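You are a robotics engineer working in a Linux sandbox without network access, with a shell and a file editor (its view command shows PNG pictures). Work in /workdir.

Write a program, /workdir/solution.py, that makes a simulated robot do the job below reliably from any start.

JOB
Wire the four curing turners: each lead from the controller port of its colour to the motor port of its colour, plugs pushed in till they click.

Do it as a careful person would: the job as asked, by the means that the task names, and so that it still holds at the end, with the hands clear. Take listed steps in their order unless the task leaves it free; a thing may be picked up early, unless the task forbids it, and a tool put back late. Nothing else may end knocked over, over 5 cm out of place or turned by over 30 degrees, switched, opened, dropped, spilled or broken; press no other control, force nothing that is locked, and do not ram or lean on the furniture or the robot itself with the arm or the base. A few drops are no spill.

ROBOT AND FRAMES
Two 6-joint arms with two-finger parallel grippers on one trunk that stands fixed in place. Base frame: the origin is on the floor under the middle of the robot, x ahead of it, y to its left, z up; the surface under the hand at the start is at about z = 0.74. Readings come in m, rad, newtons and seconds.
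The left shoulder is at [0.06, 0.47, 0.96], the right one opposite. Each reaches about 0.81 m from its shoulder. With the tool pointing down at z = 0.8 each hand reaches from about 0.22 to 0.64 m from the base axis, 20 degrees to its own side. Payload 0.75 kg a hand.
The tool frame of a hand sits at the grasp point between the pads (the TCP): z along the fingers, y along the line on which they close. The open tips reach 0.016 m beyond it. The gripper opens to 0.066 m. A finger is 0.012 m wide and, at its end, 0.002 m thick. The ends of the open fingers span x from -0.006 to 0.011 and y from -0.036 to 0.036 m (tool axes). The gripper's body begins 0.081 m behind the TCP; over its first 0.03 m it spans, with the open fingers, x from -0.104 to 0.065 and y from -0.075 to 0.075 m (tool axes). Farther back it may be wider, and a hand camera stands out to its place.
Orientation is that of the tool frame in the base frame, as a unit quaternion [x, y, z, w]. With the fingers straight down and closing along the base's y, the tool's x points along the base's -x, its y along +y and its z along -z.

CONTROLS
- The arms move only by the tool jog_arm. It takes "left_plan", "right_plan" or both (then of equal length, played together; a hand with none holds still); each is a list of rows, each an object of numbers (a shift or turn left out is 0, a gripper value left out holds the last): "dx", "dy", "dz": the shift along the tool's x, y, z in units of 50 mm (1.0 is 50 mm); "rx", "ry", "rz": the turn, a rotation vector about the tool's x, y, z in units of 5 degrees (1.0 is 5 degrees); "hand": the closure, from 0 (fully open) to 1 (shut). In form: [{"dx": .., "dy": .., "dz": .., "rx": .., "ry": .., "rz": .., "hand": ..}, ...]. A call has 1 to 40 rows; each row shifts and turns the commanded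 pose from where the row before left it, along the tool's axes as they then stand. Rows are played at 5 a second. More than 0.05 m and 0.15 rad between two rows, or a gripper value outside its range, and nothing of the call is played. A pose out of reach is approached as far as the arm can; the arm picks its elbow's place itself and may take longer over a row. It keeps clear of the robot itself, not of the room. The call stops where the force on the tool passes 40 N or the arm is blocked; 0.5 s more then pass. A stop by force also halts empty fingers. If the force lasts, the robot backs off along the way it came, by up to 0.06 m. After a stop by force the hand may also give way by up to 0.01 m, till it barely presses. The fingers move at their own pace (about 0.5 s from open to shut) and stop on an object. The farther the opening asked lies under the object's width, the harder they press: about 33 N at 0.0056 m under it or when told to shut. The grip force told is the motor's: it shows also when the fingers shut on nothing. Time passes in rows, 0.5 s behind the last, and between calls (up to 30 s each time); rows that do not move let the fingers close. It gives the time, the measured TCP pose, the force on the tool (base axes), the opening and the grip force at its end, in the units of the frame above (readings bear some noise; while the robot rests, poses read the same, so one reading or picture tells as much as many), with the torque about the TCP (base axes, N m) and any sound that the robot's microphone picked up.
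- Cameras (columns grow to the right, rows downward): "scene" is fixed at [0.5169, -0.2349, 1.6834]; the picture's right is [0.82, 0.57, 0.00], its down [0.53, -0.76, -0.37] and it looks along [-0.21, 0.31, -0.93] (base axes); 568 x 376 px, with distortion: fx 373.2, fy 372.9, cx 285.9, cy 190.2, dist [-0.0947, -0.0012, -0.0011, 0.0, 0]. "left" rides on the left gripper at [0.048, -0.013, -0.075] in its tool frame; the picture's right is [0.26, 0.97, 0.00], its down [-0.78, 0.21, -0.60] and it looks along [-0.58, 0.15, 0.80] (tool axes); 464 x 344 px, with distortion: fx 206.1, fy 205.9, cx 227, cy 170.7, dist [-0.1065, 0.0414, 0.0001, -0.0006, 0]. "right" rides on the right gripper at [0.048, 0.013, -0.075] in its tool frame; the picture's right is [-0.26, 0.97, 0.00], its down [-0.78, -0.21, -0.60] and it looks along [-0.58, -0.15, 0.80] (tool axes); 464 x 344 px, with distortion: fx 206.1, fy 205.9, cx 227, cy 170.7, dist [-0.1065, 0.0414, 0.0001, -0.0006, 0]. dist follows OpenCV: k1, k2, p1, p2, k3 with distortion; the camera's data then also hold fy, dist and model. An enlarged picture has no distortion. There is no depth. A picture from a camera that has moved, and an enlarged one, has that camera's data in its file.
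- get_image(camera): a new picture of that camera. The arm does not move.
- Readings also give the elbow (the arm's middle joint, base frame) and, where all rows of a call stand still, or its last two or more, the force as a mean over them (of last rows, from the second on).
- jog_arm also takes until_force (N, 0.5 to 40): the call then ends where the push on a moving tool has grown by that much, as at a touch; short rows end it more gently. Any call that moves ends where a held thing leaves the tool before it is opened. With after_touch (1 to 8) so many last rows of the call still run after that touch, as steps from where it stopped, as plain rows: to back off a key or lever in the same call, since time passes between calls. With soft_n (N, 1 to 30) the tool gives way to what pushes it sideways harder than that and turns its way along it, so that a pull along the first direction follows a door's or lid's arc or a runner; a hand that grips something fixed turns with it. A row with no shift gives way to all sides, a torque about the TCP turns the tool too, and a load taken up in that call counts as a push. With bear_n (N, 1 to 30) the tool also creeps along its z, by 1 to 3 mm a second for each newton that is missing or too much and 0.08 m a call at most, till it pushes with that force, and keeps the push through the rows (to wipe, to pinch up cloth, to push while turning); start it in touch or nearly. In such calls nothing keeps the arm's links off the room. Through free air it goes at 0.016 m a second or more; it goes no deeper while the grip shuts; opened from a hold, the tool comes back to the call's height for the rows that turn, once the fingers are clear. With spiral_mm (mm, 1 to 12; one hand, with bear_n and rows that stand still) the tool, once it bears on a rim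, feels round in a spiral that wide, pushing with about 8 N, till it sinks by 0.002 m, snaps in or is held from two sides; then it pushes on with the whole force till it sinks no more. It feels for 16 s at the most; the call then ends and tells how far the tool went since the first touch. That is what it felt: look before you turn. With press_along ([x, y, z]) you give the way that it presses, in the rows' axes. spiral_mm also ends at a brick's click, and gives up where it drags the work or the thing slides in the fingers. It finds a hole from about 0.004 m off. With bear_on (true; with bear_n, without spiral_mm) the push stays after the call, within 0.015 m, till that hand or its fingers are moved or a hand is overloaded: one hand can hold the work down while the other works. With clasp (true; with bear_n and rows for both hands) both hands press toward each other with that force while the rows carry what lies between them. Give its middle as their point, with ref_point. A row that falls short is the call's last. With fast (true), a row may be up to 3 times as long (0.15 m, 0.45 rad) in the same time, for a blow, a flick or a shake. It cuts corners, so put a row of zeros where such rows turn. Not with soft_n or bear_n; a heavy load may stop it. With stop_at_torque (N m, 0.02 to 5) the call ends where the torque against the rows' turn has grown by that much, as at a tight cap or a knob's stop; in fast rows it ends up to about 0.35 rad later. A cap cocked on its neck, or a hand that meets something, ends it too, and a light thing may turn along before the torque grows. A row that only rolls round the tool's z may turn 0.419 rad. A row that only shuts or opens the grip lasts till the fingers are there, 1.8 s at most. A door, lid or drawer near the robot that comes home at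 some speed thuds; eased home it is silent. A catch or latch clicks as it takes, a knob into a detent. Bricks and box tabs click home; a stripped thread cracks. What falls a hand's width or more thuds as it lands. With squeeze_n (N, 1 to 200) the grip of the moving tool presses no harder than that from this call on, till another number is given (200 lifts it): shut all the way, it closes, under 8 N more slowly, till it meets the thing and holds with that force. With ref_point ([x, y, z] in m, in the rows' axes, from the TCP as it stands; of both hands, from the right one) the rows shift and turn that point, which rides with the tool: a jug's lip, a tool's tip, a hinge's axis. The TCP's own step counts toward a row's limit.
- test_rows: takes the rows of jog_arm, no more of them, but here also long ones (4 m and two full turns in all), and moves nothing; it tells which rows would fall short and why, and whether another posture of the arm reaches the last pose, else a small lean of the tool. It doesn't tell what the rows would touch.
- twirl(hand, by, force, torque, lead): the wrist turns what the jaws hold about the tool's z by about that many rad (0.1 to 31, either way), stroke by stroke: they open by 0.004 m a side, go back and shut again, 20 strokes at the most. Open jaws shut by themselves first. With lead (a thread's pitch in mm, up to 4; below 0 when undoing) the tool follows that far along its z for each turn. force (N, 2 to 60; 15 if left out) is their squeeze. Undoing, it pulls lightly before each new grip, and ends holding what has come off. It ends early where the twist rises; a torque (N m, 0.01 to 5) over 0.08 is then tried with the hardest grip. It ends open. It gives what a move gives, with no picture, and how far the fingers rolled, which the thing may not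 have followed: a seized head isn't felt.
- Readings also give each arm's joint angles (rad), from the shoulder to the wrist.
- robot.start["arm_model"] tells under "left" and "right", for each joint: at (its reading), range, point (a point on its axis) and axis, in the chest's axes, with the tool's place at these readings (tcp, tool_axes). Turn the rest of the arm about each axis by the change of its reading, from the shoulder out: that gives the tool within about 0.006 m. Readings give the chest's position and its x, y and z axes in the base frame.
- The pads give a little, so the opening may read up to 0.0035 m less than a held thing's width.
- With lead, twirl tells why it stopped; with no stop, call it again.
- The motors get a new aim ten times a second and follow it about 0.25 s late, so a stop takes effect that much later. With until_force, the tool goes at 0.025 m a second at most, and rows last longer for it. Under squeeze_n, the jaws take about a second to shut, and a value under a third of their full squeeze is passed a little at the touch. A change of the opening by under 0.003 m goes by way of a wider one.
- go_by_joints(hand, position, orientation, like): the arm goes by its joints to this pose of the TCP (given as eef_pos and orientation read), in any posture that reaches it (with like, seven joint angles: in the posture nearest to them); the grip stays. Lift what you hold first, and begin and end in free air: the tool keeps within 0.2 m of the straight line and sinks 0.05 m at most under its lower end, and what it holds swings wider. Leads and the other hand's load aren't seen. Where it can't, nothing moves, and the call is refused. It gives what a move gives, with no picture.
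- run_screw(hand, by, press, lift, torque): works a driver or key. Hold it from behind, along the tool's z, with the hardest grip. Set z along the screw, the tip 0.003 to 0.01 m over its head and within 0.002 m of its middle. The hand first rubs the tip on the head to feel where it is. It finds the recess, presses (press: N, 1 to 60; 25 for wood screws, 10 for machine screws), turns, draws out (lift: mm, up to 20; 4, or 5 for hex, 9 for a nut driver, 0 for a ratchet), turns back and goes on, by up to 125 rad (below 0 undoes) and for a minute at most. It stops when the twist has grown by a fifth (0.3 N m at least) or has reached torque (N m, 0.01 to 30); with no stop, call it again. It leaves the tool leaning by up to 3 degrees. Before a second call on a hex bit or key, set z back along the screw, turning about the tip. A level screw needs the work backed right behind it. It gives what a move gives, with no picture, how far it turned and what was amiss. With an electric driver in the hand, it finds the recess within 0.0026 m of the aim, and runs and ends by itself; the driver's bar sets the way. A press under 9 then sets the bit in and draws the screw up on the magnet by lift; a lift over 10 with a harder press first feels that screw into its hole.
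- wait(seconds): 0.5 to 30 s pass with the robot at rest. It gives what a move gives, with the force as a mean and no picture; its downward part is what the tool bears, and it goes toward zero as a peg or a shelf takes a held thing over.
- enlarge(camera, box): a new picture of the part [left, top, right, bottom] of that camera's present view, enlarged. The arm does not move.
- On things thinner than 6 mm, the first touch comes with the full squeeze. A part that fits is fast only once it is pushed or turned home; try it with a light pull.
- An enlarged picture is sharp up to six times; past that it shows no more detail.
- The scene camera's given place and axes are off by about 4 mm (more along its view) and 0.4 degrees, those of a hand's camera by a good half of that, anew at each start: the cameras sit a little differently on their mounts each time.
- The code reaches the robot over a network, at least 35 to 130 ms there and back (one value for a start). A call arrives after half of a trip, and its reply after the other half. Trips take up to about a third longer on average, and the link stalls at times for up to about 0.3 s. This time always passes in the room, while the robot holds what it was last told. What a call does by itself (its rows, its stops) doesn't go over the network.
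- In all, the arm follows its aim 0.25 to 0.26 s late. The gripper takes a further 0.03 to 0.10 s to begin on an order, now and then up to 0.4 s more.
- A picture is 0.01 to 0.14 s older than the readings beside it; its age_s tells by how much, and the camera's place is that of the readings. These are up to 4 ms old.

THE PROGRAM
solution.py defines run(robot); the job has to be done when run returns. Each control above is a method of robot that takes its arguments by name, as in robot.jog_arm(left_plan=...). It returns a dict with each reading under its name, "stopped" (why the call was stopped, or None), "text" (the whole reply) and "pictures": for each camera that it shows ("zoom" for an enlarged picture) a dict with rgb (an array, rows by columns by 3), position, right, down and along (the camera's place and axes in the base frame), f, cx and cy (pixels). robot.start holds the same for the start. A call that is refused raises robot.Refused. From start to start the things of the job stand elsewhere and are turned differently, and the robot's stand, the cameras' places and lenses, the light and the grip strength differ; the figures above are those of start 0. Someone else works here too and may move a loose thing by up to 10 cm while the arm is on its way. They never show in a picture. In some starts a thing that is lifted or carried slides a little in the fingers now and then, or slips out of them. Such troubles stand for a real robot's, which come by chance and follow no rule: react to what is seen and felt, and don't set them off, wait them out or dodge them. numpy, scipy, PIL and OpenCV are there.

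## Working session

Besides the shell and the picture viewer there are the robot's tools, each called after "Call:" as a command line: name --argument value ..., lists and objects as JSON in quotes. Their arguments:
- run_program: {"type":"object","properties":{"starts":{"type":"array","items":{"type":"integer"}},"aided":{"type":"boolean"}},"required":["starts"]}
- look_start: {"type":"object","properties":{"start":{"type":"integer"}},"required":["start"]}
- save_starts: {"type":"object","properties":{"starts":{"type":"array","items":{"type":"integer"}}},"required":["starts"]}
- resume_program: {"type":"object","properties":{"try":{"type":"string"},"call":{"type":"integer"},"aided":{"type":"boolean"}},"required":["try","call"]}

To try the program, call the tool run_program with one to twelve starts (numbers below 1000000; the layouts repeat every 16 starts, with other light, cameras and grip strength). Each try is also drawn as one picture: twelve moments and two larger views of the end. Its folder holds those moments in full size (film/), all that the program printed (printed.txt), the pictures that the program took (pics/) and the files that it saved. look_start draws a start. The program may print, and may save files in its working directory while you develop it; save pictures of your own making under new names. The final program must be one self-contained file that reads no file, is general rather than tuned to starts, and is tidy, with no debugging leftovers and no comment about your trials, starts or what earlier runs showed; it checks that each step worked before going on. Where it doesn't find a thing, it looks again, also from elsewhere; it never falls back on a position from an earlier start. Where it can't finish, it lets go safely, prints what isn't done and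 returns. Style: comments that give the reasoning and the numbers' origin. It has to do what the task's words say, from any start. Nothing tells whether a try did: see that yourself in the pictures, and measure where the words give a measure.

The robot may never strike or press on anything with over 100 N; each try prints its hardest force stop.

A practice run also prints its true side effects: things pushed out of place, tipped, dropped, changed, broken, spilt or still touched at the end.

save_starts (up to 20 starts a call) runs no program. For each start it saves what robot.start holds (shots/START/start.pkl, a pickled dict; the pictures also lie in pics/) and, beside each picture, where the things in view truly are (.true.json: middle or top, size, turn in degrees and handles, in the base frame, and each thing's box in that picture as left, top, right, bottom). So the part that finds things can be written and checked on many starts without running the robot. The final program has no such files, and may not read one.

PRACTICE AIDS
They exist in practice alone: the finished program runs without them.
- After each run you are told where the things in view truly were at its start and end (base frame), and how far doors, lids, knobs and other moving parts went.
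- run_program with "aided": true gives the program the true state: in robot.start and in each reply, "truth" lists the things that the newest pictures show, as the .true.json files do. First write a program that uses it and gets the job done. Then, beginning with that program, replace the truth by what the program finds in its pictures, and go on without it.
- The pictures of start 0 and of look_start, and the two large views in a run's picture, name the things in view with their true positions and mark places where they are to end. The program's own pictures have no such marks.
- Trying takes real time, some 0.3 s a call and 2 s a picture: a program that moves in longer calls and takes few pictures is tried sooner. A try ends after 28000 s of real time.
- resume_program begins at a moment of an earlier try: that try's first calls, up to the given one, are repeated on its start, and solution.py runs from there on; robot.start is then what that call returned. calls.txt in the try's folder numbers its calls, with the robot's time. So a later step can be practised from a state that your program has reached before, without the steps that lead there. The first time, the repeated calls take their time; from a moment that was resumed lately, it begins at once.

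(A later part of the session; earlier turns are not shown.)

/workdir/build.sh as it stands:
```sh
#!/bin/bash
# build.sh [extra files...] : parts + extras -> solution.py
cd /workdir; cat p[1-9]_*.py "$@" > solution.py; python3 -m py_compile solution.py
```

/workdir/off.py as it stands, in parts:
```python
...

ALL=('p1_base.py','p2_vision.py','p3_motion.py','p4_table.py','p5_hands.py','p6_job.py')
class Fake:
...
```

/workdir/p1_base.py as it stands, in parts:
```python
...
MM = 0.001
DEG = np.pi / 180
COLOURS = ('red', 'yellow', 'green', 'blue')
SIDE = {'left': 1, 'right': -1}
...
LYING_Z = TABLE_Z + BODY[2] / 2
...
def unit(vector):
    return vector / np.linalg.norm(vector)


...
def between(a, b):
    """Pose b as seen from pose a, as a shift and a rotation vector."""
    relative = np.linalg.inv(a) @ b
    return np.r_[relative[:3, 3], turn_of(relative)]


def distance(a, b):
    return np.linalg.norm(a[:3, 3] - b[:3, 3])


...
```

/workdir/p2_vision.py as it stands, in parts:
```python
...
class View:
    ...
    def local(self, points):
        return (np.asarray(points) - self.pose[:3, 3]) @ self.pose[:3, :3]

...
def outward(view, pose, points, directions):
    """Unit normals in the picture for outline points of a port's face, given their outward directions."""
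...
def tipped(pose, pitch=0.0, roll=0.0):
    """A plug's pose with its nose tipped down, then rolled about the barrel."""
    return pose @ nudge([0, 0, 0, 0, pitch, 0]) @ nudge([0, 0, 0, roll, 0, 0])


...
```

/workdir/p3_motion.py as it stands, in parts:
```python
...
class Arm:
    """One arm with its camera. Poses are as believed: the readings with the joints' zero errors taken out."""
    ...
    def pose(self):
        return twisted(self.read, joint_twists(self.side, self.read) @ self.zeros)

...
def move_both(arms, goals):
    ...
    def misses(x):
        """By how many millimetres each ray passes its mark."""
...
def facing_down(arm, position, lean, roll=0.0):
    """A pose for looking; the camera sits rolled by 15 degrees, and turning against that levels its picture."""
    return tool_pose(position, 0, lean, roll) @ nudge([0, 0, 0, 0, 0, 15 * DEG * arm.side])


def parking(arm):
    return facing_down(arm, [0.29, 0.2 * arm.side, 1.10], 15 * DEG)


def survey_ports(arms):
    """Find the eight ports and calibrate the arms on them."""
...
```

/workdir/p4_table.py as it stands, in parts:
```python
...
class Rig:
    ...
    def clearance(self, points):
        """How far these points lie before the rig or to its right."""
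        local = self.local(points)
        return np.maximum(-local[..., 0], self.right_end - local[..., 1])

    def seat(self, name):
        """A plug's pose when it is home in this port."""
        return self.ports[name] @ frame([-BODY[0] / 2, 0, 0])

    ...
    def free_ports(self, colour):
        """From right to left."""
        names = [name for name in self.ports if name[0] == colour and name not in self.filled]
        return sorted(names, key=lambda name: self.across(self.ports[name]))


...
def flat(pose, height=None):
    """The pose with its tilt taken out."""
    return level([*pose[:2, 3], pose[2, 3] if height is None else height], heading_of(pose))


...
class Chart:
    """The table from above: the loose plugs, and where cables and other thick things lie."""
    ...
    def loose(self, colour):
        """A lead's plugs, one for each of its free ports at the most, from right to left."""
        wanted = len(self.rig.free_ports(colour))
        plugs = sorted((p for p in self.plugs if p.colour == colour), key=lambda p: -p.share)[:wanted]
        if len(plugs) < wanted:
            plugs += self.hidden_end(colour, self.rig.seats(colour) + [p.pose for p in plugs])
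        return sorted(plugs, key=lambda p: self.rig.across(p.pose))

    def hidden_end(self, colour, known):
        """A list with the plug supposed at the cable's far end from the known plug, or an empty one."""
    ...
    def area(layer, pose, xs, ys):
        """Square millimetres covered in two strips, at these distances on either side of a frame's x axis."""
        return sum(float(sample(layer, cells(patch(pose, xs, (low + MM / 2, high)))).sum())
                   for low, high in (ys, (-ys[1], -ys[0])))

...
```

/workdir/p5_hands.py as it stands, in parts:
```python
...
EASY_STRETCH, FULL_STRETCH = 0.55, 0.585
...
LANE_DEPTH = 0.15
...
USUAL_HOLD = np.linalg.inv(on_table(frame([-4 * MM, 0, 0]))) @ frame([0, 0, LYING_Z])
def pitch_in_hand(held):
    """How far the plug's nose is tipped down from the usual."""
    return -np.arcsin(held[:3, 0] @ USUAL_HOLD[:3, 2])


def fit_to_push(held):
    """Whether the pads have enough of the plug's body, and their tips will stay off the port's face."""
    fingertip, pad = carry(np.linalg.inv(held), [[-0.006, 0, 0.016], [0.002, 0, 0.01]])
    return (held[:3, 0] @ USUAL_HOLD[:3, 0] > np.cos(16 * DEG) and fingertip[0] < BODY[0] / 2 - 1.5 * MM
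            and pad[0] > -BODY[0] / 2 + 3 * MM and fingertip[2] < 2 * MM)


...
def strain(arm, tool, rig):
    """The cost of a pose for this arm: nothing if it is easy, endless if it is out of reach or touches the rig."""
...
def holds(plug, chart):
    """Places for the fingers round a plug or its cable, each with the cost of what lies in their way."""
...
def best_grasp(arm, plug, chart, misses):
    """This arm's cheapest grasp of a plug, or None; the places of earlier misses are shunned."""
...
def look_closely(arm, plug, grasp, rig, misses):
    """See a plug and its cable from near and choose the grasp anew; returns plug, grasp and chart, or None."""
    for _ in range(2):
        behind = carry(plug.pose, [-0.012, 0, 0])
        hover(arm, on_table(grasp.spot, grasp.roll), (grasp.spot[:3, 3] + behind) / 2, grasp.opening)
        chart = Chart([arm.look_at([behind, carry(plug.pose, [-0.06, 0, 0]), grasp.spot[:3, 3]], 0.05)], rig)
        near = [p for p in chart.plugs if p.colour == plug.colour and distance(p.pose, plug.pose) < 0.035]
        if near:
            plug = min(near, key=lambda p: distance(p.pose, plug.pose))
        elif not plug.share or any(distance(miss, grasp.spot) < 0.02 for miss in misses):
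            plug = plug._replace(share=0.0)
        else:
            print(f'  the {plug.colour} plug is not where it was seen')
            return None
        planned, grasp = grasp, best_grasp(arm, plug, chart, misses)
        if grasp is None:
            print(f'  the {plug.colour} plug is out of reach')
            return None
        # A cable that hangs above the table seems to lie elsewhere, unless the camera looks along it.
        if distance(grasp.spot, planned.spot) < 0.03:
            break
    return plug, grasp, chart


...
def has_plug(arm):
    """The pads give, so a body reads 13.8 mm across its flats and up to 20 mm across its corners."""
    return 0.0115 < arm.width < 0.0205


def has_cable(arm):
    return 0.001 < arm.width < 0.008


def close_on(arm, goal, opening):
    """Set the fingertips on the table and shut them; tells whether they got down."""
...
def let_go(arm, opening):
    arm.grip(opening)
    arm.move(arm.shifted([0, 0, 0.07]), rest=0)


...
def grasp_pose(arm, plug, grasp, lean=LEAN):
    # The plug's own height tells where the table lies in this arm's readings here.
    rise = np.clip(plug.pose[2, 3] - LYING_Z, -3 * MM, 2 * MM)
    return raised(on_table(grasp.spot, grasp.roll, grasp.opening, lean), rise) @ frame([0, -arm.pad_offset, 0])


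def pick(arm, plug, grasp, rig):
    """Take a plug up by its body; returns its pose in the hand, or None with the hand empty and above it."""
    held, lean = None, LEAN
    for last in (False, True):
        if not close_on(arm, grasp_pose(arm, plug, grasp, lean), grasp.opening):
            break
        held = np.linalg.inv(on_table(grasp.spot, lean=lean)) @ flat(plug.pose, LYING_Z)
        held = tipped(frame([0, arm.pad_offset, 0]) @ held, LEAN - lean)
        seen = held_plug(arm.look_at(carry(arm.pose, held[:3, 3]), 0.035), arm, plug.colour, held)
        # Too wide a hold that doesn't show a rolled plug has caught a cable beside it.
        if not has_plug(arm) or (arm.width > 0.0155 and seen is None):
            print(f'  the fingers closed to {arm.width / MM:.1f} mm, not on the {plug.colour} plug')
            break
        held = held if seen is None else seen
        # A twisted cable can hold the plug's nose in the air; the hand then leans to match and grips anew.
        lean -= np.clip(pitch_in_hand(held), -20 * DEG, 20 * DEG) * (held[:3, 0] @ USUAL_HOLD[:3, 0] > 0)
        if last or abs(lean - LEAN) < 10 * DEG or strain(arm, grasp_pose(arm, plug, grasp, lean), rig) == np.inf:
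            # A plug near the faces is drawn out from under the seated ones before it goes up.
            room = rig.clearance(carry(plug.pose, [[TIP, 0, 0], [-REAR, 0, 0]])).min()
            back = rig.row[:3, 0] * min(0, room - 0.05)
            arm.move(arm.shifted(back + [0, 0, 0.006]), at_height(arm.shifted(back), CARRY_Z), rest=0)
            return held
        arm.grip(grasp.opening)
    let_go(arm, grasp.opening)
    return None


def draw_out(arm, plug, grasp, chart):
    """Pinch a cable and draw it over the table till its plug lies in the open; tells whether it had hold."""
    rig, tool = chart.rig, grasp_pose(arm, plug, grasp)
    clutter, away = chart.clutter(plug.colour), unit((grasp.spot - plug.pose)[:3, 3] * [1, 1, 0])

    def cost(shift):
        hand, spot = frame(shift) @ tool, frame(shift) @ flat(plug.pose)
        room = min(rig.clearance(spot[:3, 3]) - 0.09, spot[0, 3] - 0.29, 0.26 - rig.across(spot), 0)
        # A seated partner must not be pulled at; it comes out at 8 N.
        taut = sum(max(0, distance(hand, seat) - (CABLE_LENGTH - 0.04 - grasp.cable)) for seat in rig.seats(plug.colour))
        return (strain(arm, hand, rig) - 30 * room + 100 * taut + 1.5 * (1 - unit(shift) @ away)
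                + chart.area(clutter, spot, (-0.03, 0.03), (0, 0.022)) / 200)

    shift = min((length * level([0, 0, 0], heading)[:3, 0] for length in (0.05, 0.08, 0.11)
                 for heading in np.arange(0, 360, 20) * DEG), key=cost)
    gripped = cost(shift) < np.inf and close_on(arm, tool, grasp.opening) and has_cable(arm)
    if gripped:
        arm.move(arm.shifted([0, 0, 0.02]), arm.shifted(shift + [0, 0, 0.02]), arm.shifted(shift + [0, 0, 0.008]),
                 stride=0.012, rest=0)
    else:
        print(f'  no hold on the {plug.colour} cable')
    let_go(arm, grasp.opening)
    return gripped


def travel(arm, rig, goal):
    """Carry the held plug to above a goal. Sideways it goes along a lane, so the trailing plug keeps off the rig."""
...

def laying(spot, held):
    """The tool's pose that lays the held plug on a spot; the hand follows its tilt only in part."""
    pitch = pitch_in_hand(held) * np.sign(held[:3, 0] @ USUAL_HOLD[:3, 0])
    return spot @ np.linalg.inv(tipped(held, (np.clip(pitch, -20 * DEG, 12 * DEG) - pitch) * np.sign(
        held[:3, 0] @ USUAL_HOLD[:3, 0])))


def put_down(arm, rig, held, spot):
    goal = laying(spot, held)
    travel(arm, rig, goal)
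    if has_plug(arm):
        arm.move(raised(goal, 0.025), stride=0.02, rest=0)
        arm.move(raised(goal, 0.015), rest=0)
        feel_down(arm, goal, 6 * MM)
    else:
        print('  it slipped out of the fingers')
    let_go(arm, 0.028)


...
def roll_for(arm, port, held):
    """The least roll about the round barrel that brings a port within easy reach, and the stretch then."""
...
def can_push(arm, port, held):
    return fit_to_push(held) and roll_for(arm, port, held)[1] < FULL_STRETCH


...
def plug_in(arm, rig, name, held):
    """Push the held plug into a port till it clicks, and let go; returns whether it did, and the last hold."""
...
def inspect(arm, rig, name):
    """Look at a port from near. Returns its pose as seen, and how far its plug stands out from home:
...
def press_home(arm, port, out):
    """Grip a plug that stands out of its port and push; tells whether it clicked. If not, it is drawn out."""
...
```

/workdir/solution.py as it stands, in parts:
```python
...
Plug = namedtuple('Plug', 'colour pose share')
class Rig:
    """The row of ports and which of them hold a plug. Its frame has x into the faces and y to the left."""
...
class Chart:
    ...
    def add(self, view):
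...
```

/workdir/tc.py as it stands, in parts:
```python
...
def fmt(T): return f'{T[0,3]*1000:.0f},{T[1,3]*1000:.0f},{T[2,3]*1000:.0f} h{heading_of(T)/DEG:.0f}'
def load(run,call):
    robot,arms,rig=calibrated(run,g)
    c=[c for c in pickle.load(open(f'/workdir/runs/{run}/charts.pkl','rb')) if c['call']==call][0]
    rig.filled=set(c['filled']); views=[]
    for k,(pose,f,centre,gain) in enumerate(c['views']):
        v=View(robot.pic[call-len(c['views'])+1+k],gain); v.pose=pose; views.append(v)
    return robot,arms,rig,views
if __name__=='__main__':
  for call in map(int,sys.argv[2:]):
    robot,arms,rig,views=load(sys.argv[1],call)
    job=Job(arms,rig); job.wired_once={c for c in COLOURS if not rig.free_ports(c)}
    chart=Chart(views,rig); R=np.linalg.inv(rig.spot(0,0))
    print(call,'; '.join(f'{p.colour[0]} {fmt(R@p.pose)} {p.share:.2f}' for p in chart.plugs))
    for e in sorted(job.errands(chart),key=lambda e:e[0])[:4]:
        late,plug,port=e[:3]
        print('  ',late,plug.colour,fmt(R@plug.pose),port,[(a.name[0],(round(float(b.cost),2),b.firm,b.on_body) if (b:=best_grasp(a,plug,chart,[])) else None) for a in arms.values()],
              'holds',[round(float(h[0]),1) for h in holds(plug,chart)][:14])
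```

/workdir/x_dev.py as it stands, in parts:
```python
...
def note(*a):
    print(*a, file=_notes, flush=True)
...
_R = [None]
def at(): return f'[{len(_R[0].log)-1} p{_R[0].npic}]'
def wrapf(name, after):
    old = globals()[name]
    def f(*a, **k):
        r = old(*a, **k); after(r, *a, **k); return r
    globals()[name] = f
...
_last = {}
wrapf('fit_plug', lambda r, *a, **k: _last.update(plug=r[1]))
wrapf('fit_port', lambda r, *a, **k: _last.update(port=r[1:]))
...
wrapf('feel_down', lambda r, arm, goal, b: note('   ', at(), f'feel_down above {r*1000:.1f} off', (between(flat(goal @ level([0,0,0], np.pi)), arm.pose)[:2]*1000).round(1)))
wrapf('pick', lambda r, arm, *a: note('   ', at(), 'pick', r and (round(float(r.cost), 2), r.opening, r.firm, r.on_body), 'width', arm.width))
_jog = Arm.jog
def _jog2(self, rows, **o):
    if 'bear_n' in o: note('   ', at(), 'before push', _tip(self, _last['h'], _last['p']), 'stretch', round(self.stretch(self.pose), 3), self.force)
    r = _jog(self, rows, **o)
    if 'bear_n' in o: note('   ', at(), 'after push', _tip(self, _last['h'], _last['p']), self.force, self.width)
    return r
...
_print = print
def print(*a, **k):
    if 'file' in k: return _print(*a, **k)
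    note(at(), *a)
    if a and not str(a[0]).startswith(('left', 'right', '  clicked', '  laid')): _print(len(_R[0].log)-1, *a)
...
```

```bash
cd /workdir; python3 - <<'E'
s=open('p5_hands.py').read()
old=s[s.index('def laying'):s.index('def put_down')]
new='''def laying(spot, held):
    """The tool's pose that lays the held plug on a spot; the hand follows its tilt only in part."""
    pitch = pitch_in_hand(held)
    return spot @ np.linalg.inv(tipped(held, np.clip(pitch, -15 * DEG, 15 * DEG) - pitch))


'''
s=s.replace(old,new)
open('p5_hands.py','w').write(s)
E
cat > p6_job.py <<'E'
# ---------------------------------------------------------------- the job

# A lead's ends can lie this far apart before its stiff cable pulls hard.
SLACK_SPAN = 0.26
# A wired lead's loop reaches this far from the faces.
LOOP_DEPTH = 0.21
# The whole job takes 13 moves if none goes wrong.
MOST_MOVES = 45
# 'turn' ranks the errands, in the units of a grasp's cost; with no port, the plug is only set aside.
Errand = namedtuple('Errand', 'turn plug port goal')


class Job:
    """Wires the leads from right to left, each into a stretch of table that has been cleared for it.

    A lead wired over a loose plug would trap it. So the leads of the left motors are first drawn aside, to the
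    free table right of the rig, and come back past the finished ones. Each move is chosen from a new look.
    """

    def __init__(self, arms, rig):
        self.arms, self.rig, self.chart = arms, rig, None
        self.order = sorted((colour for colour in COLOURS if len(rig.free_ports(colour)) == 2),
                            key=lambda colour: rig.across(rig.ports[colour, 'controller']))
        self.late = [colour for colour in self.order if rig.across(rig.ports[colour, 'motor']) > 0]
        self.begun, self.misses, self.laid, self.pops = set(), [], [], 0

    def stand_back(self, lean=20 * DEG, aside=0.0):
        """From here the faces lie just clear of the fingers in the pictures, and 0.26 m of table before them."""
        x, y = self.rig.row[0, 3] - 0.335, self.rig.row[1, 3] + aside
        move_both(self.arms, {
            'left': facing_down(self.arms['left'], [x, 0.2 + aside, 1.17], lean, np.arctan2(y - aside - 0.08, 0.5)),
            'right': facing_down(self.arms['right'], [x, y - 0.35, 1.17], lean)})

    def look(self, lean, aside):
        self.stand_back(lean, aside)
        self.chart = Chart([self.arms[name].look([left, 0, left + 230, 172])
                            for name, left in (('left', 112), ('right', 214), ('right', 10))], self.rig)

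    def covers(self, colour, plug):
        """Whether this lead is yet to be wired and would then lie on a plug of another."""
        x, y, _ = self.rig.local(plug.pose[:3, 3])
        ends = [self.rig.across(self.rig.ports[colour, kind]) for kind in ('motor', 'controller')]
        return (colour != plug.colour and bool(self.rig.free_ports(colour)) and -x < LOOP_DEPTH + 0.04
                and min(ends) - 0.05 < y < max(ends) + 0.05)

    def in_the_way(self, plug):
        return (plug.colour in self.late and plug.colour not in self.begun
                and any(self.covers(colour, plug) for colour in self.order if colour not in self.late))

    def to_port(self, turn, plug, port):
        return Errand(turn, plug, port, self.rig.spot(LANE_DEPTH, self.rig.across(self.rig.ports[port])))

    def errands(self):
        """What could be done next. A plug carried past its partner twists the cable, so that ranks 7 later."""
        rig = self.rig
        for number, colour in enumerate(self.order):
            plugs, ports = self.chart.loose(colour), rig.free_ports(colour)
            if any(map(self.in_the_way, plugs)):
                # The lead that is needed last goes first and farthest. Its right plug leads and the other trails.
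                depth = 0.10 - 0.2 * self.late.index(colour)
                led = rig.across(plugs[0].pose) < rig.right_end - 0.25
                if not led:
                    yield Errand(-3 * number, plugs[0], None, rig.spot(depth, rig.right_end - 0.37))
                yield Errand(-3 * number + 7 * (not led), plugs[-1], None, rig.spot(depth, rig.right_end - 0.13))
                continue
            turn = (10 * (number + 1) + 20 * (colour in self.late) - 12 * (len(ports) == 1)
                    + 13 * any(self.covers(colour, plug) for plug in self.chart.plugs))
            if len(plugs) < len(ports):
                ports.sort(key=lambda port: port[1] != 'motor')
            # The right plug goes to the right port; the motor's plug has farther to go and leads the way.
            for plug, port in zip(plugs, ports):
                yield self.to_port(turn + 7 * (len(ports) == 2 and port[1] != 'motor'), plug, port)

    def takers(self, port):
        """The arms that reach this port, or the place for setting aside."""
        return [arm for arm in self.arms.values()
                if (can_push(arm, self.rig.ports[port], USUAL_HOLD) if port else arm.side < 0)]

    def port_cost(self, arm, port):
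        roll, stretch = roll_for(arm, self.rig.ports[port], USUAL_HOLD)
        return abs(roll) + 15 * max(0, stretch - EASY_STRETCH)

    def choose(self):
        """The next errand with its arm and grasp, or None if no plug is to be had."""
        least, best = np.inf, None
        for errand in sorted(self.errands(), key=lambda errand: errand.turn):
            for arm in self.arms.values():
                grasp = errand.turn < least and best_grasp(arm, errand.plug, self.chart, self.misses)
                if not grasp:
                    continue
                cost = errand.turn + grasp.cost
                if arm not in self.takers(errand.port):
                    # It has to pass the plug on by way of the table, and shouldn't do so again and again.
                    cost += 2 + sum(giver is arm and port == errand.port for giver, port, _ in self.laid)
                elif errand.port:
                    cost += self.port_cost(arm, errand.port)
                if cost < least:
                    least, best = cost, (errand, arm, grasp)
        return best

    def spots_toward(self, errand):
        """Places and headings for laying a plug down, as (cost, depth, across, heading)."""
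        rig, plug = self.rig, errand.plug
        seats = rig.seats(plug.colour)
        others = [p.pose for p in self.chart.loose(plug.colour) if distance(p.pose, plug.pose) > 0.02]
        partner = (seats + others + [plug.pose])[0]
        for depth, across in product(np.arange(-0.14, 0.22, 0.015), np.arange(rig.right_end - 0.42, 0.25, 0.015)):
            spot = rig.spot(depth, across)
            if rig.clearance(spot[:3, 3]) < 0.09 or spot[0, 3] < 0.29:
                continue
            cost = 4 * distance(spot, errand.goal) + sum(15 * max(0, distance(spot, s) - SLACK_SPAN) for s in seats)
            cost += sum(port == errand.port and distance(spot, used) < 0.02 for _, port, used in self.laid)
            # The springy cable stays put as a V: the farther apart its plugs, the more they point outward.
            apart = across - rig.across(partner)
            natural = np.sign(apart) * np.clip(5 * (abs(apart) - 0.06), 0, 55 * DEG)
            for heading in np.arange(-150, 151, 25) * DEG:
                yield cost + 0.6 * (heading - natural) ** 2, depth, across, heading

    def best_spot(self, arm, errand, held):
        """A clear spot toward the goal where this arm can lay the plug and one of the takers can pick it up."""
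        rig, chart, takers = self.rig, self.chart, self.takers(errand.port)
        clutter = chart.clutter(errand.plug.colour)
        least, best = np.inf, flat(errand.plug.pose, LYING_Z)
        for cost, *place in sorted(self.spots_toward(errand)):
            if cost > least:
                break
            spot = rig.spot(*place)
            cost += strain(arm, laying(spot, held), rig)
            if cost < least:
                cost += min([strain(taker, laying(spot, USUAL_HOLD), rig) for taker in takers] + [5.0])
            if cost < least:
                cost += (chart.area(clutter, spot, (-0.03, 0.03), (0, 0.022)) / 300
                         + chart.area(chart.solid, spot, (-0.05, 0.04), (0, 0.035)) / 400)
            if cost < least:
                least, best = cost, spot
        return best

    def deliver(self, arm, errand, held):
        """Plug in the held plug or, failing that, lay it down where it can be taken again."""
        rig, port, colour = self.rig, errand.port, errand.plug.colour
        tried = bool(port) and can_push(arm, rig.ports[port], held)
        if tried:
            beyond = laying(rig.spot(0.19, 0.27, 30 * DEG), held)
            if colour in self.late and not rig.seats(colour) and strain(arm, beyond, rig) < np.inf:
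                # Its partner trails 0.3 m behind and has to come clear of the wired loops on the right.
                travel(arm, rig, beyond)
            clicked, held = plug_in(arm, rig, port, held)
            if clicked:
                print(f'  clicked into the {port[1]}')
                rig.filled.add(port)
                return
        if has_plug(arm):
            spot = self.best_spot(arm, errand, held)
            self.laid.append((arm, port, spot))
            put_down(arm, rig, held, spot)
            return
        print(f'  the {colour} plug slipped out of the fingers')
        let_go(arm, 0.028)
        if tried:
            self.check([port])

    def check(self, ports):
        """Look at these ports from near, and see to a plug that has come out or is not quite home."""
        rig = self.rig
        for arm in self.arms.values():
            own = [port for port in ports if arm is min(self.arms.values(), key=lambda a: self.port_cost(a, port))]
            if own:
                self.stand_back()
            for port in sorted(own, key=lambda port: rig.across(rig.ports[port])):
                seen, out = inspect(arm, rig, port)
                # Before the catch, a plug stands out by 5 mm. Where the picture doesn't tell, its click counts.
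                if out is None or (out < 3 * MM if port in rig.filled else out == np.inf):
                    continue
                print(f'the {port[0]} plug is not home in the {port[1]}')
                rig.filled.discard(port)
                if out < np.inf and press_home(arm, seen, out):
                    rig.filled.add(port)
                elif has_plug(arm):
                    self.deliver(arm, self.to_port(0, Plug(port[0], rig.seat(port), 1.0), port), USUAL_HOLD)
        self.pops = sum(arm.pops for arm in self.arms.values())

    def move(self, errand, arm, grasp):
        print(f'{arm.name} hand takes the {errand.plug.colour} plug', 'to the ' + errand.port[1] if errand.port else 'aside')
        seen = look_closely(arm, errand.plug, grasp, self.rig, self.misses)
        if seen is None:
            self.misses.append(grasp.spot)
            return
        plug, grasp, chart = seen
        if errand.port:
            self.begun.add(plug.colour)
        if grasp.cable:
            draw_out(arm, plug, grasp, chart, self.chart.clutter(plug.colour))
        elif (held := pick(arm, plug, grasp, self.rig)) is not None:
            self.deliver(arm, errand, held)
            return
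        self.misses.append(grasp.spot)

    def wired(self):
        return not any(map(self.rig.free_ports, self.order))

    def wire(self):
        # Where a look shows nothing to take, the next is from elsewhere: (lean, shift to the left).
        outlooks = [(20 * DEG, 0.0), (8 * DEG, -0.06), (28 * DEG, 0.06)]
        idle = 0
        for _ in range(MOST_MOVES):
            self.look(*outlooks[idle])
            choice = self.choose()
            if choice:
                self.move(*choice)
            idle = 0 if choice else idle + 1
            if self.wired() or sum(arm.pops for arm in self.arms.values()) > self.pops:
                self.check(sorted(self.rig.filled))
            if self.wired() or idle == len(outlooks):
                break
        self.stand_back()


def set_down(arm, rig):
    """Whatever the hand holds goes back on the table."""
    if has_plug(arm) or has_cable(arm):
        put_down(arm, rig, USUAL_HOLD, rig.spot(LANE_DEPTH, rig.across(arm.pose)))


def run(robot):
    arms = {name: Arm(robot, name) for name in SIDE}
    rig = None
    try:
        move_both(arms, {name: parking(arm) for name, arm in arms.items()})
        ports = survey_ports(arms)
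        if ports:
            rig = Rig(ports)
            Job(arms, rig).wire()
    except robot.Refused as refusal:
        print(f'a call was refused: {refusal}')
        for arm in arms.values() if rig else ():
            set_down(arm, rig)
    undone = [f'{colour} {kind}' for colour, kind in product(COLOURS, ('controller', 'motor'))
              if rig is None or (colour, kind) not in rig.filled]
    print('not plugged in: ' + ', '.join(undone) if undone else 'all four leads are wired')
E
python3 - <<'E'
s=open('/workdir/p5_hands.py').read()
s=s.replace('''def draw_out(arm, plug, grasp, chart):
    """Pinch a cable and draw it over the table till its plug lies in the open; tells whether it had hold."""
    rig, tool = chart.rig, grasp_pose(arm, plug, grasp)
    clutter, away = chart.clutter(plug.colour), unit((grasp.spot - plug.pose)[:3, 3] * [1, 1, 0])
''','''def draw_out(arm, plug, grasp, chart):
    """Pinch a cable and draw it over the table till its plug lies in the open."""
    rig, tool = chart.rig, grasp_pose(arm, plug, grasp)
    clutter, away = chart.clutter(plug.colour), unit((grasp.spot - plug.pose)[:3, 3] * [1, 1, 0])
''')
s=s.replace('''    gripped = cost(shift) < np.inf and close_on(arm, tool, grasp.opening) and has_cable(arm)
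    if gripped:
''','''    if cost(shift) < np.inf and close_on(arm, tool, grasp.opening) and has_cable(arm):
''')
s=s.replace('''    let_go(arm, grasp.opening)
    return gripped
''','''    let_go(arm, grasp.opening)
''')
s=s.replace("returns plug, grasp and chart, or None.","returns plug and grasp, or None.").replace("    return plug, grasp, chart\n","    return plug, grasp\n")
open('/workdir/p5_hands.py','w').write(s)
s=open('/workdir/p6_job.py').read()
s=s.replace("plug, grasp, chart = seen","plug, grasp = seen").replace("draw_out(arm, plug, grasp, chart, self.chart.clutter(plug.colour))","draw_out(arm, plug, grasp, self.chart)")
open('/workdir/p6_job.py','w').write(s)

s=open('/workdir/x_dev.py').read()
s=s.replace("""wrapf('pick', lambda r, arm, *a: note('   ', at(), 'pick', r and (round(float(r.cost), 2), r.opening, r.firm, r.on_body), 'width', arm.width))""",
"""def _hold(h): return None if h is None else f'{(between(USUAL_HOLD, h)[:3]*1000).round(1)} pitch {pitch_in_hand(h)/DEG:.0f} fit {fit_to_push(h)}'
wrapf('pick', lambda r, arm, *a: note('   ', at(), 'pick', _hold(r), 'width', arm.width))
def _hp(r, view, arm, colour, held):
    _last['plug'] = max(_last.pop('shares', [0]))
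    if arm.pose[2, 3] < 0.772: note('   ', at(), 'in hand', _hold(r), f'share {_last["plug"]:.2f} width', arm.width)
_hp0 = held_plug
def held_plug(*a):
    _last['shares'] = []; r = _hp0(*a); _hp(r, *a); return r
wrapf('look_closely', lambda r, arm, plug, grasp, *a: note('   ', at(), f'grasp planned {grasp.cost:.1f} cable {grasp.cable} share {plug.share:.2f} at {fmt(plug.pose)} ->', r and f'{r[1].cost:.1f} cable {r[1].cable} open {r[1].opening} roll {r[1].roll/DEG:.0f} at {fmt(r[1].spot)}'))
wrapf('put_down', lambda r, arm, rig, held, spot: note('   ', at(), 'laid down at', fmt(np.linalg.inv(rig.spot(0, 0)) @ spot)))
wrapf('draw_out', lambda r, arm, plug, grasp, chart: _print(len(_R[0].log)-1, 'drew out', plug.colour, grasp.cable, f'share {plug.share:.2f}'))
wrapf('inspect', lambda r, arm, rig, name: note('   ', at(), 'inspect', arm.name, name, r[1] and round(r[1]*1000, 1), f'label {_last["port"][0]:.2f} plug {_last["fit"]:.2f}'))
wrapf('survey_ports', lambda r, arms: _pk.dump((r, {n: (a.zeros, a.mount) for n, a in arms.items()}), open('cal.pkl', 'wb')))""")
s=s.replace("wrapf('fit_plug', lambda r, *a, **k: _last.update(plug=r[1]))","wrapf('fit_plug', lambda r, *a, **k: (_last.update(fit=r[1]), _last.setdefault('shares', []).append(r[1])))")
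s=s.replace("""    if 'bear_n' in o: note('   ', at(), 'before push'""","""    if 'bear_n' in o and 'h' in _last: note('   ', at(), 'before push'""").replace("""    if 'bear_n' in o: note('   ', at(), 'after push'""","""    if 'bear_n' in o and 'h' in _last: note('   ', at(), 'after push'""")
open('/workdir/x_dev.py','w').write(s)
s=open('/workdir/tc.py').read()
s=s[:s.index("if __name__")]+'''if __name__=='__main__':
  import time
  for call in map(int,sys.argv[2:]):
    robot,arms,rig,views=load(sys.argv[1],call); filled=rig.filled; rig.filled=set()
    job=Job(arms,rig); rig.filled=filled; t=time.time()
    chart=job.chart=Chart(views,rig); R=np.linalg.inv(rig.spot(0,0))
    print(call,f'{time.time()-t:.1f}s','; '.join(f'{p.colour[0]} {fmt(R@p.pose)} {p.share:.2f}' for p in chart.plugs))
    for e in sorted(job.errands(),key=lambda e:e[0])[:3]:
        print('  ',e.turn,e.plug.colour,fmt(R@e.plug.pose),e.port,[(a.name[0],(round(float(b.cost),2),b.cable) if (b:=best_grasp(a,e.plug,chart,[])) else None) for a in arms.values()],
              'holds',[round(float(h[0]),1) for h in holds(e.plug,chart)][::2][:12])
    for c in COLOURS:
        if len(rig.free_ports(c))==1: print('   hidden end',c,[fmt(R@p.pose) for p in chart.hidden_end(c,rig.seats(c))])
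'''
open('/workdir/tc.py','w').write(s)
E
./build.sh x_dev.py; python3 tc.py 014_start3 248 274 293; python3 tc.py 014_start9 23 322; python3 tc.py 014_start13 183 263 498 500 510 512
```

```text
248 2.3s r -132,-408,-1 h117 1.00; r 91,-661,-1 h-30 1.00; y -197,-359,-1 h85 1.00; y -106,-661,-1 h-49 0.99
   50 yellow -197,-359,-1 h85 ('yellow', 'motor') [('l', None), ('r', (0.0, 0.0))] holds [0.0, 0.1, 0.1, 2.1, 2.1, 3.6, 3.8, 4.0, 4.2, 4.4, 4.6, 4.8]
   57 yellow -106,-661,-1 h-49 ('yellow', 'controller') [('l', None), ('r', (0.0, 0.0))] holds [0.0, 0.1, 0.1, 2.1, 2.1, 3.6, 3.8, 4.0, 4.2, 4.4, 4.6, 4.8]
   60 red -132,-408,-1 h117 ('red', 'motor') [('l', None), ('r', (0.0, 0.0))] holds [0.0, 0.1, 0.1, 2.1, 2.1, 3.6, 3.8, 4.0, 4.2, 4.4, 4.6, 4.8]
274 2.1s y -195,-201,-1 h-83 0.97; r -132,-407,-2 h117 0.99; r 91,-660,-1 h-30 0.99
   38 yellow -195,-201,-1 h-83 ('yellow', 'motor') [('l', (4.62, 0.076)), ('r', (0.0, 0.0))] holds [0.0, 0.1, 0.1, 2.1, 2.1, 3.6, 4.1, 5.2, 5.0, 4.4, 4.8, 5.9]
   60 red -132,-407,-2 h117 ('red', 'motor') [('l', None), ('r', (0.0, 0.0))] holds [0.0, 0.1, 0.1, 2.1, 2.1, 3.6, 3.8, 4.0, 4.2, 4.4, 4.6, 4.8]
   67 red 91,-660,-1 h-30 ('red', 'controller') [('l', None), ('r', (0.0, 0.0))] holds [0.0, 0.1, 0.1, 2.1, 2.1]
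   hidden end yellow ['-193,-195,0 h-81']
293 2.9s y -129,36,4 h-104 0.92; r -132,-408,-2 h118 1.00; r 91,-661,-1 h-30 1.00
   38 yellow -129,36,4 h-104 ('yellow', 'motor') [('l', (0.01, 0.0)), ('r', (2.51, 0.0))] holds [0.0, 0.1, 0.1, 2.1, 2.1, 3.8, 4.5, 4.7, 4.7, 5.5, 6.6, 7.0]
   73 red -132,-408,-2 h118 ('red', 'motor') [('l', None), ('r', (0.0, 0.0))] holds [0.0, 0.1, 0.1, 2.1, 2.1, 3.6, 3.8, 4.0, 4.2, 4.4, 4.6, 4.8]
   80 red 91,-661,-1 h-30 ('red', 'controller') [('l', None), ('r', (0.0, 0.0))] holds [0.0, 0.1, 0.1, 2.1, 2.1, 3.7, 3.9]
   hidden end yellow ['-115,38,0 h-83']
23 8.7s y -48,-61,-0 h2 1.00; g -36,198,-0 h25 1.00; g -63,257,-0 h26 1.00; b -123,27,-0 h25 1.00; b -151,87,-0 h25 1.00; r -47,-231,-1 h9 1.00; r -37,-297,-0 h9 1.00; y -46,9,-1 h3 1.00
   -9 red -37,-297,-0 h9 None [('l', None), ('r', (0.0, 0.0))] holds [0.0, 0.1, 0.1, 2.1, 2.1, 3.6, 3.8, 4.0, 4.2, 4.4, 4.6, 4.8]
   -6 yellow -48,-61,-0 h2 None [('l', (0.97, 0.0)), ('r', (0.0, 0.0))] holds [0.0, 0.1, 0.1, 2.1, 2.1, 4.0, 3.8, 4.0, 4.2, 4.4, 4.6, 4.8]
   -2 red -47,-231,-1 h9 None [('l', None), ('r', (0.0, 0.0))] holds [0.0, 0.1, 0.1, 2.1, 2.1, 3.6, 3.8, 4.0, 4.2, 4.4, 4.6, 4.8]
322 1.3s r -224,-140,-1 h-115 0.93
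   48 red -224,-140,-1 h-115 ('red', 'controller') [('l', (0.44, 0.0)), ('r', (2.5, 0.0))] holds [0.0, 0.1, 0.1, 2.1, 2.1, 3.6, 3.8, 4.0, 8.7, 13.6, 13.0, 9.6]
   hidden end red ['-232,-146,0 h-124']
183 3.7s g -94,266,-0 h28 1.00; g -64,208,-0 h28 1.00; r -129,-398,-1 h117 0.95; r 93,-657,-0 h-33 1.00; y -155,-389,0 h68 1.00; y -100,-653,-0 h-42 1.00
   20 green -64,208,-0 h28 ('green', 'motor') [('l', (0.0, 0.0)), ('r', None)] holds [0.0, 0.1, 0.1, 2.1, 2.1, 5.1, 4.2, 4.0, 4.2, 4.4, 4.6, 4.8]
   27 green -94,266,-0 h28 ('green', 'controller') [('l', (0.0, 0.0)), ('r', None)] holds [0.0, 0.1, 0.1, 2.1, 2.1, 3.6, 3.8, 4.0, 4.2, 4.4, 4.6, 4.8]
   60 red -129,-398,-1 h117 ('red', 'motor') [('l', None), ('r', (0.0, 0.0))] holds [0.0, 0.4, 0.1, 10.4, 2.1, 3.6, 3.8, 4.0, 4.2, 4.4, 4.6, 4.8]
263 2.6s g -63,208,-0 h28 1.00; g -94,266,-0 h28 1.00; r -138,-419,0 h119 1.00; r 104,-670,-0 h-36 1.00; y -108,-428,0 h41 0.91; y -100,-652,-0 h-42 1.00
   20 green -63,208,-0 h28 ('green', 'motor') [('l', (0.0, 0.0)), ('r', None)] holds [0.0, 0.1, 0.1, 2.1, 2.1, 5.8, 4.6, 4.1, 4.2, 4.4, 4.8, 5.0]
   27 green -94,266,-0 h28 ('green', 'controller') [('l', (0.0, 0.0)), ('r', None)] holds [0.0, 0.1, 0.1, 2.1, 2.1, 3.6, 3.8, 4.0, 4.2, 4.4, 4.6, 4.8]
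   60 red -138,-419,0 h119 ('red', 'motor') [('l', None), ('r', (0.0, 0.0))] holds [0.0, 0.1, 4.7, 2.1, 15.5, 14.1, 3.8, 4.0, 4.2, 4.4, 4.6, 4.8]
498 2.7s r -140,-154,-1 h90 0.83
   48 red -140,-154,-1 h90 ('red', 'controller') [('l', (8.97, 0.0)), ('r', (5.54, 0.0))] holds [7.2, 8.0, 5.7, 13.8, 5.5]
   hidden end red ['-137,-135,0 h-80']
500 0.7s 
   hidden end red []
510 3.0s r -142,-156,4 h-94 0.85
   48 red -142,-156,4 h-94 ('red', 'controller') [('l', (4.94, 0.12)), ('r', (5.47, 0.12))] holds [7.0, 5.3, 10.2, 5.7, 16.2, 10.5, 6.1, 5.2, 7.6, 10.8, 6.3, 5.0]
   hidden end red ['-122,-141,0 h-63']
512 1.4s r -143,-161,4 h-95 0.89
   48 red -143,-161,4 h-95 ('red', 'controller') [('l', (8.0, 0.0)), ('r', (7.57, 0.0))] holds [7.3, 7.5, 7.5, 9.5, 9.4]
   hidden end red []
```

```bash
cd /workdir && ls && wc -l p*_*.py x_dev.py && cat build.sh
```

```text
__pycache__
bias.py
build.sh
cm.py
geo.py
mont.py
notes.txt
off.py
old
p1_base.py
p2_vision.py
p3_motion.py
p4_table.py
p5_hands.py
p6_job.py
pics
ps.py
pv.py
runs
shots
solution.py
start0
tc.py
tr.py
ts.py
v
x_cal.py
x_common.py
x_dev.py
x_fric.py
x_ins.py
x_ins2.py
x_log.py
x_survey.py
xlib.py
   86 p1_base.py
  402 p2_vision.py
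  264 p3_motion.py
  204 p4_table.py
  437 p5_hands.py
  239 p6_job.py
  105 x_dev.py
 1737 total
#!/bin/bash
# build.sh [extra files...] : parts + extras -> solution.py
cd /workdir; cat p[1-9]_*.py "$@" > solution.py; python3 -m py_compile solution.py
```

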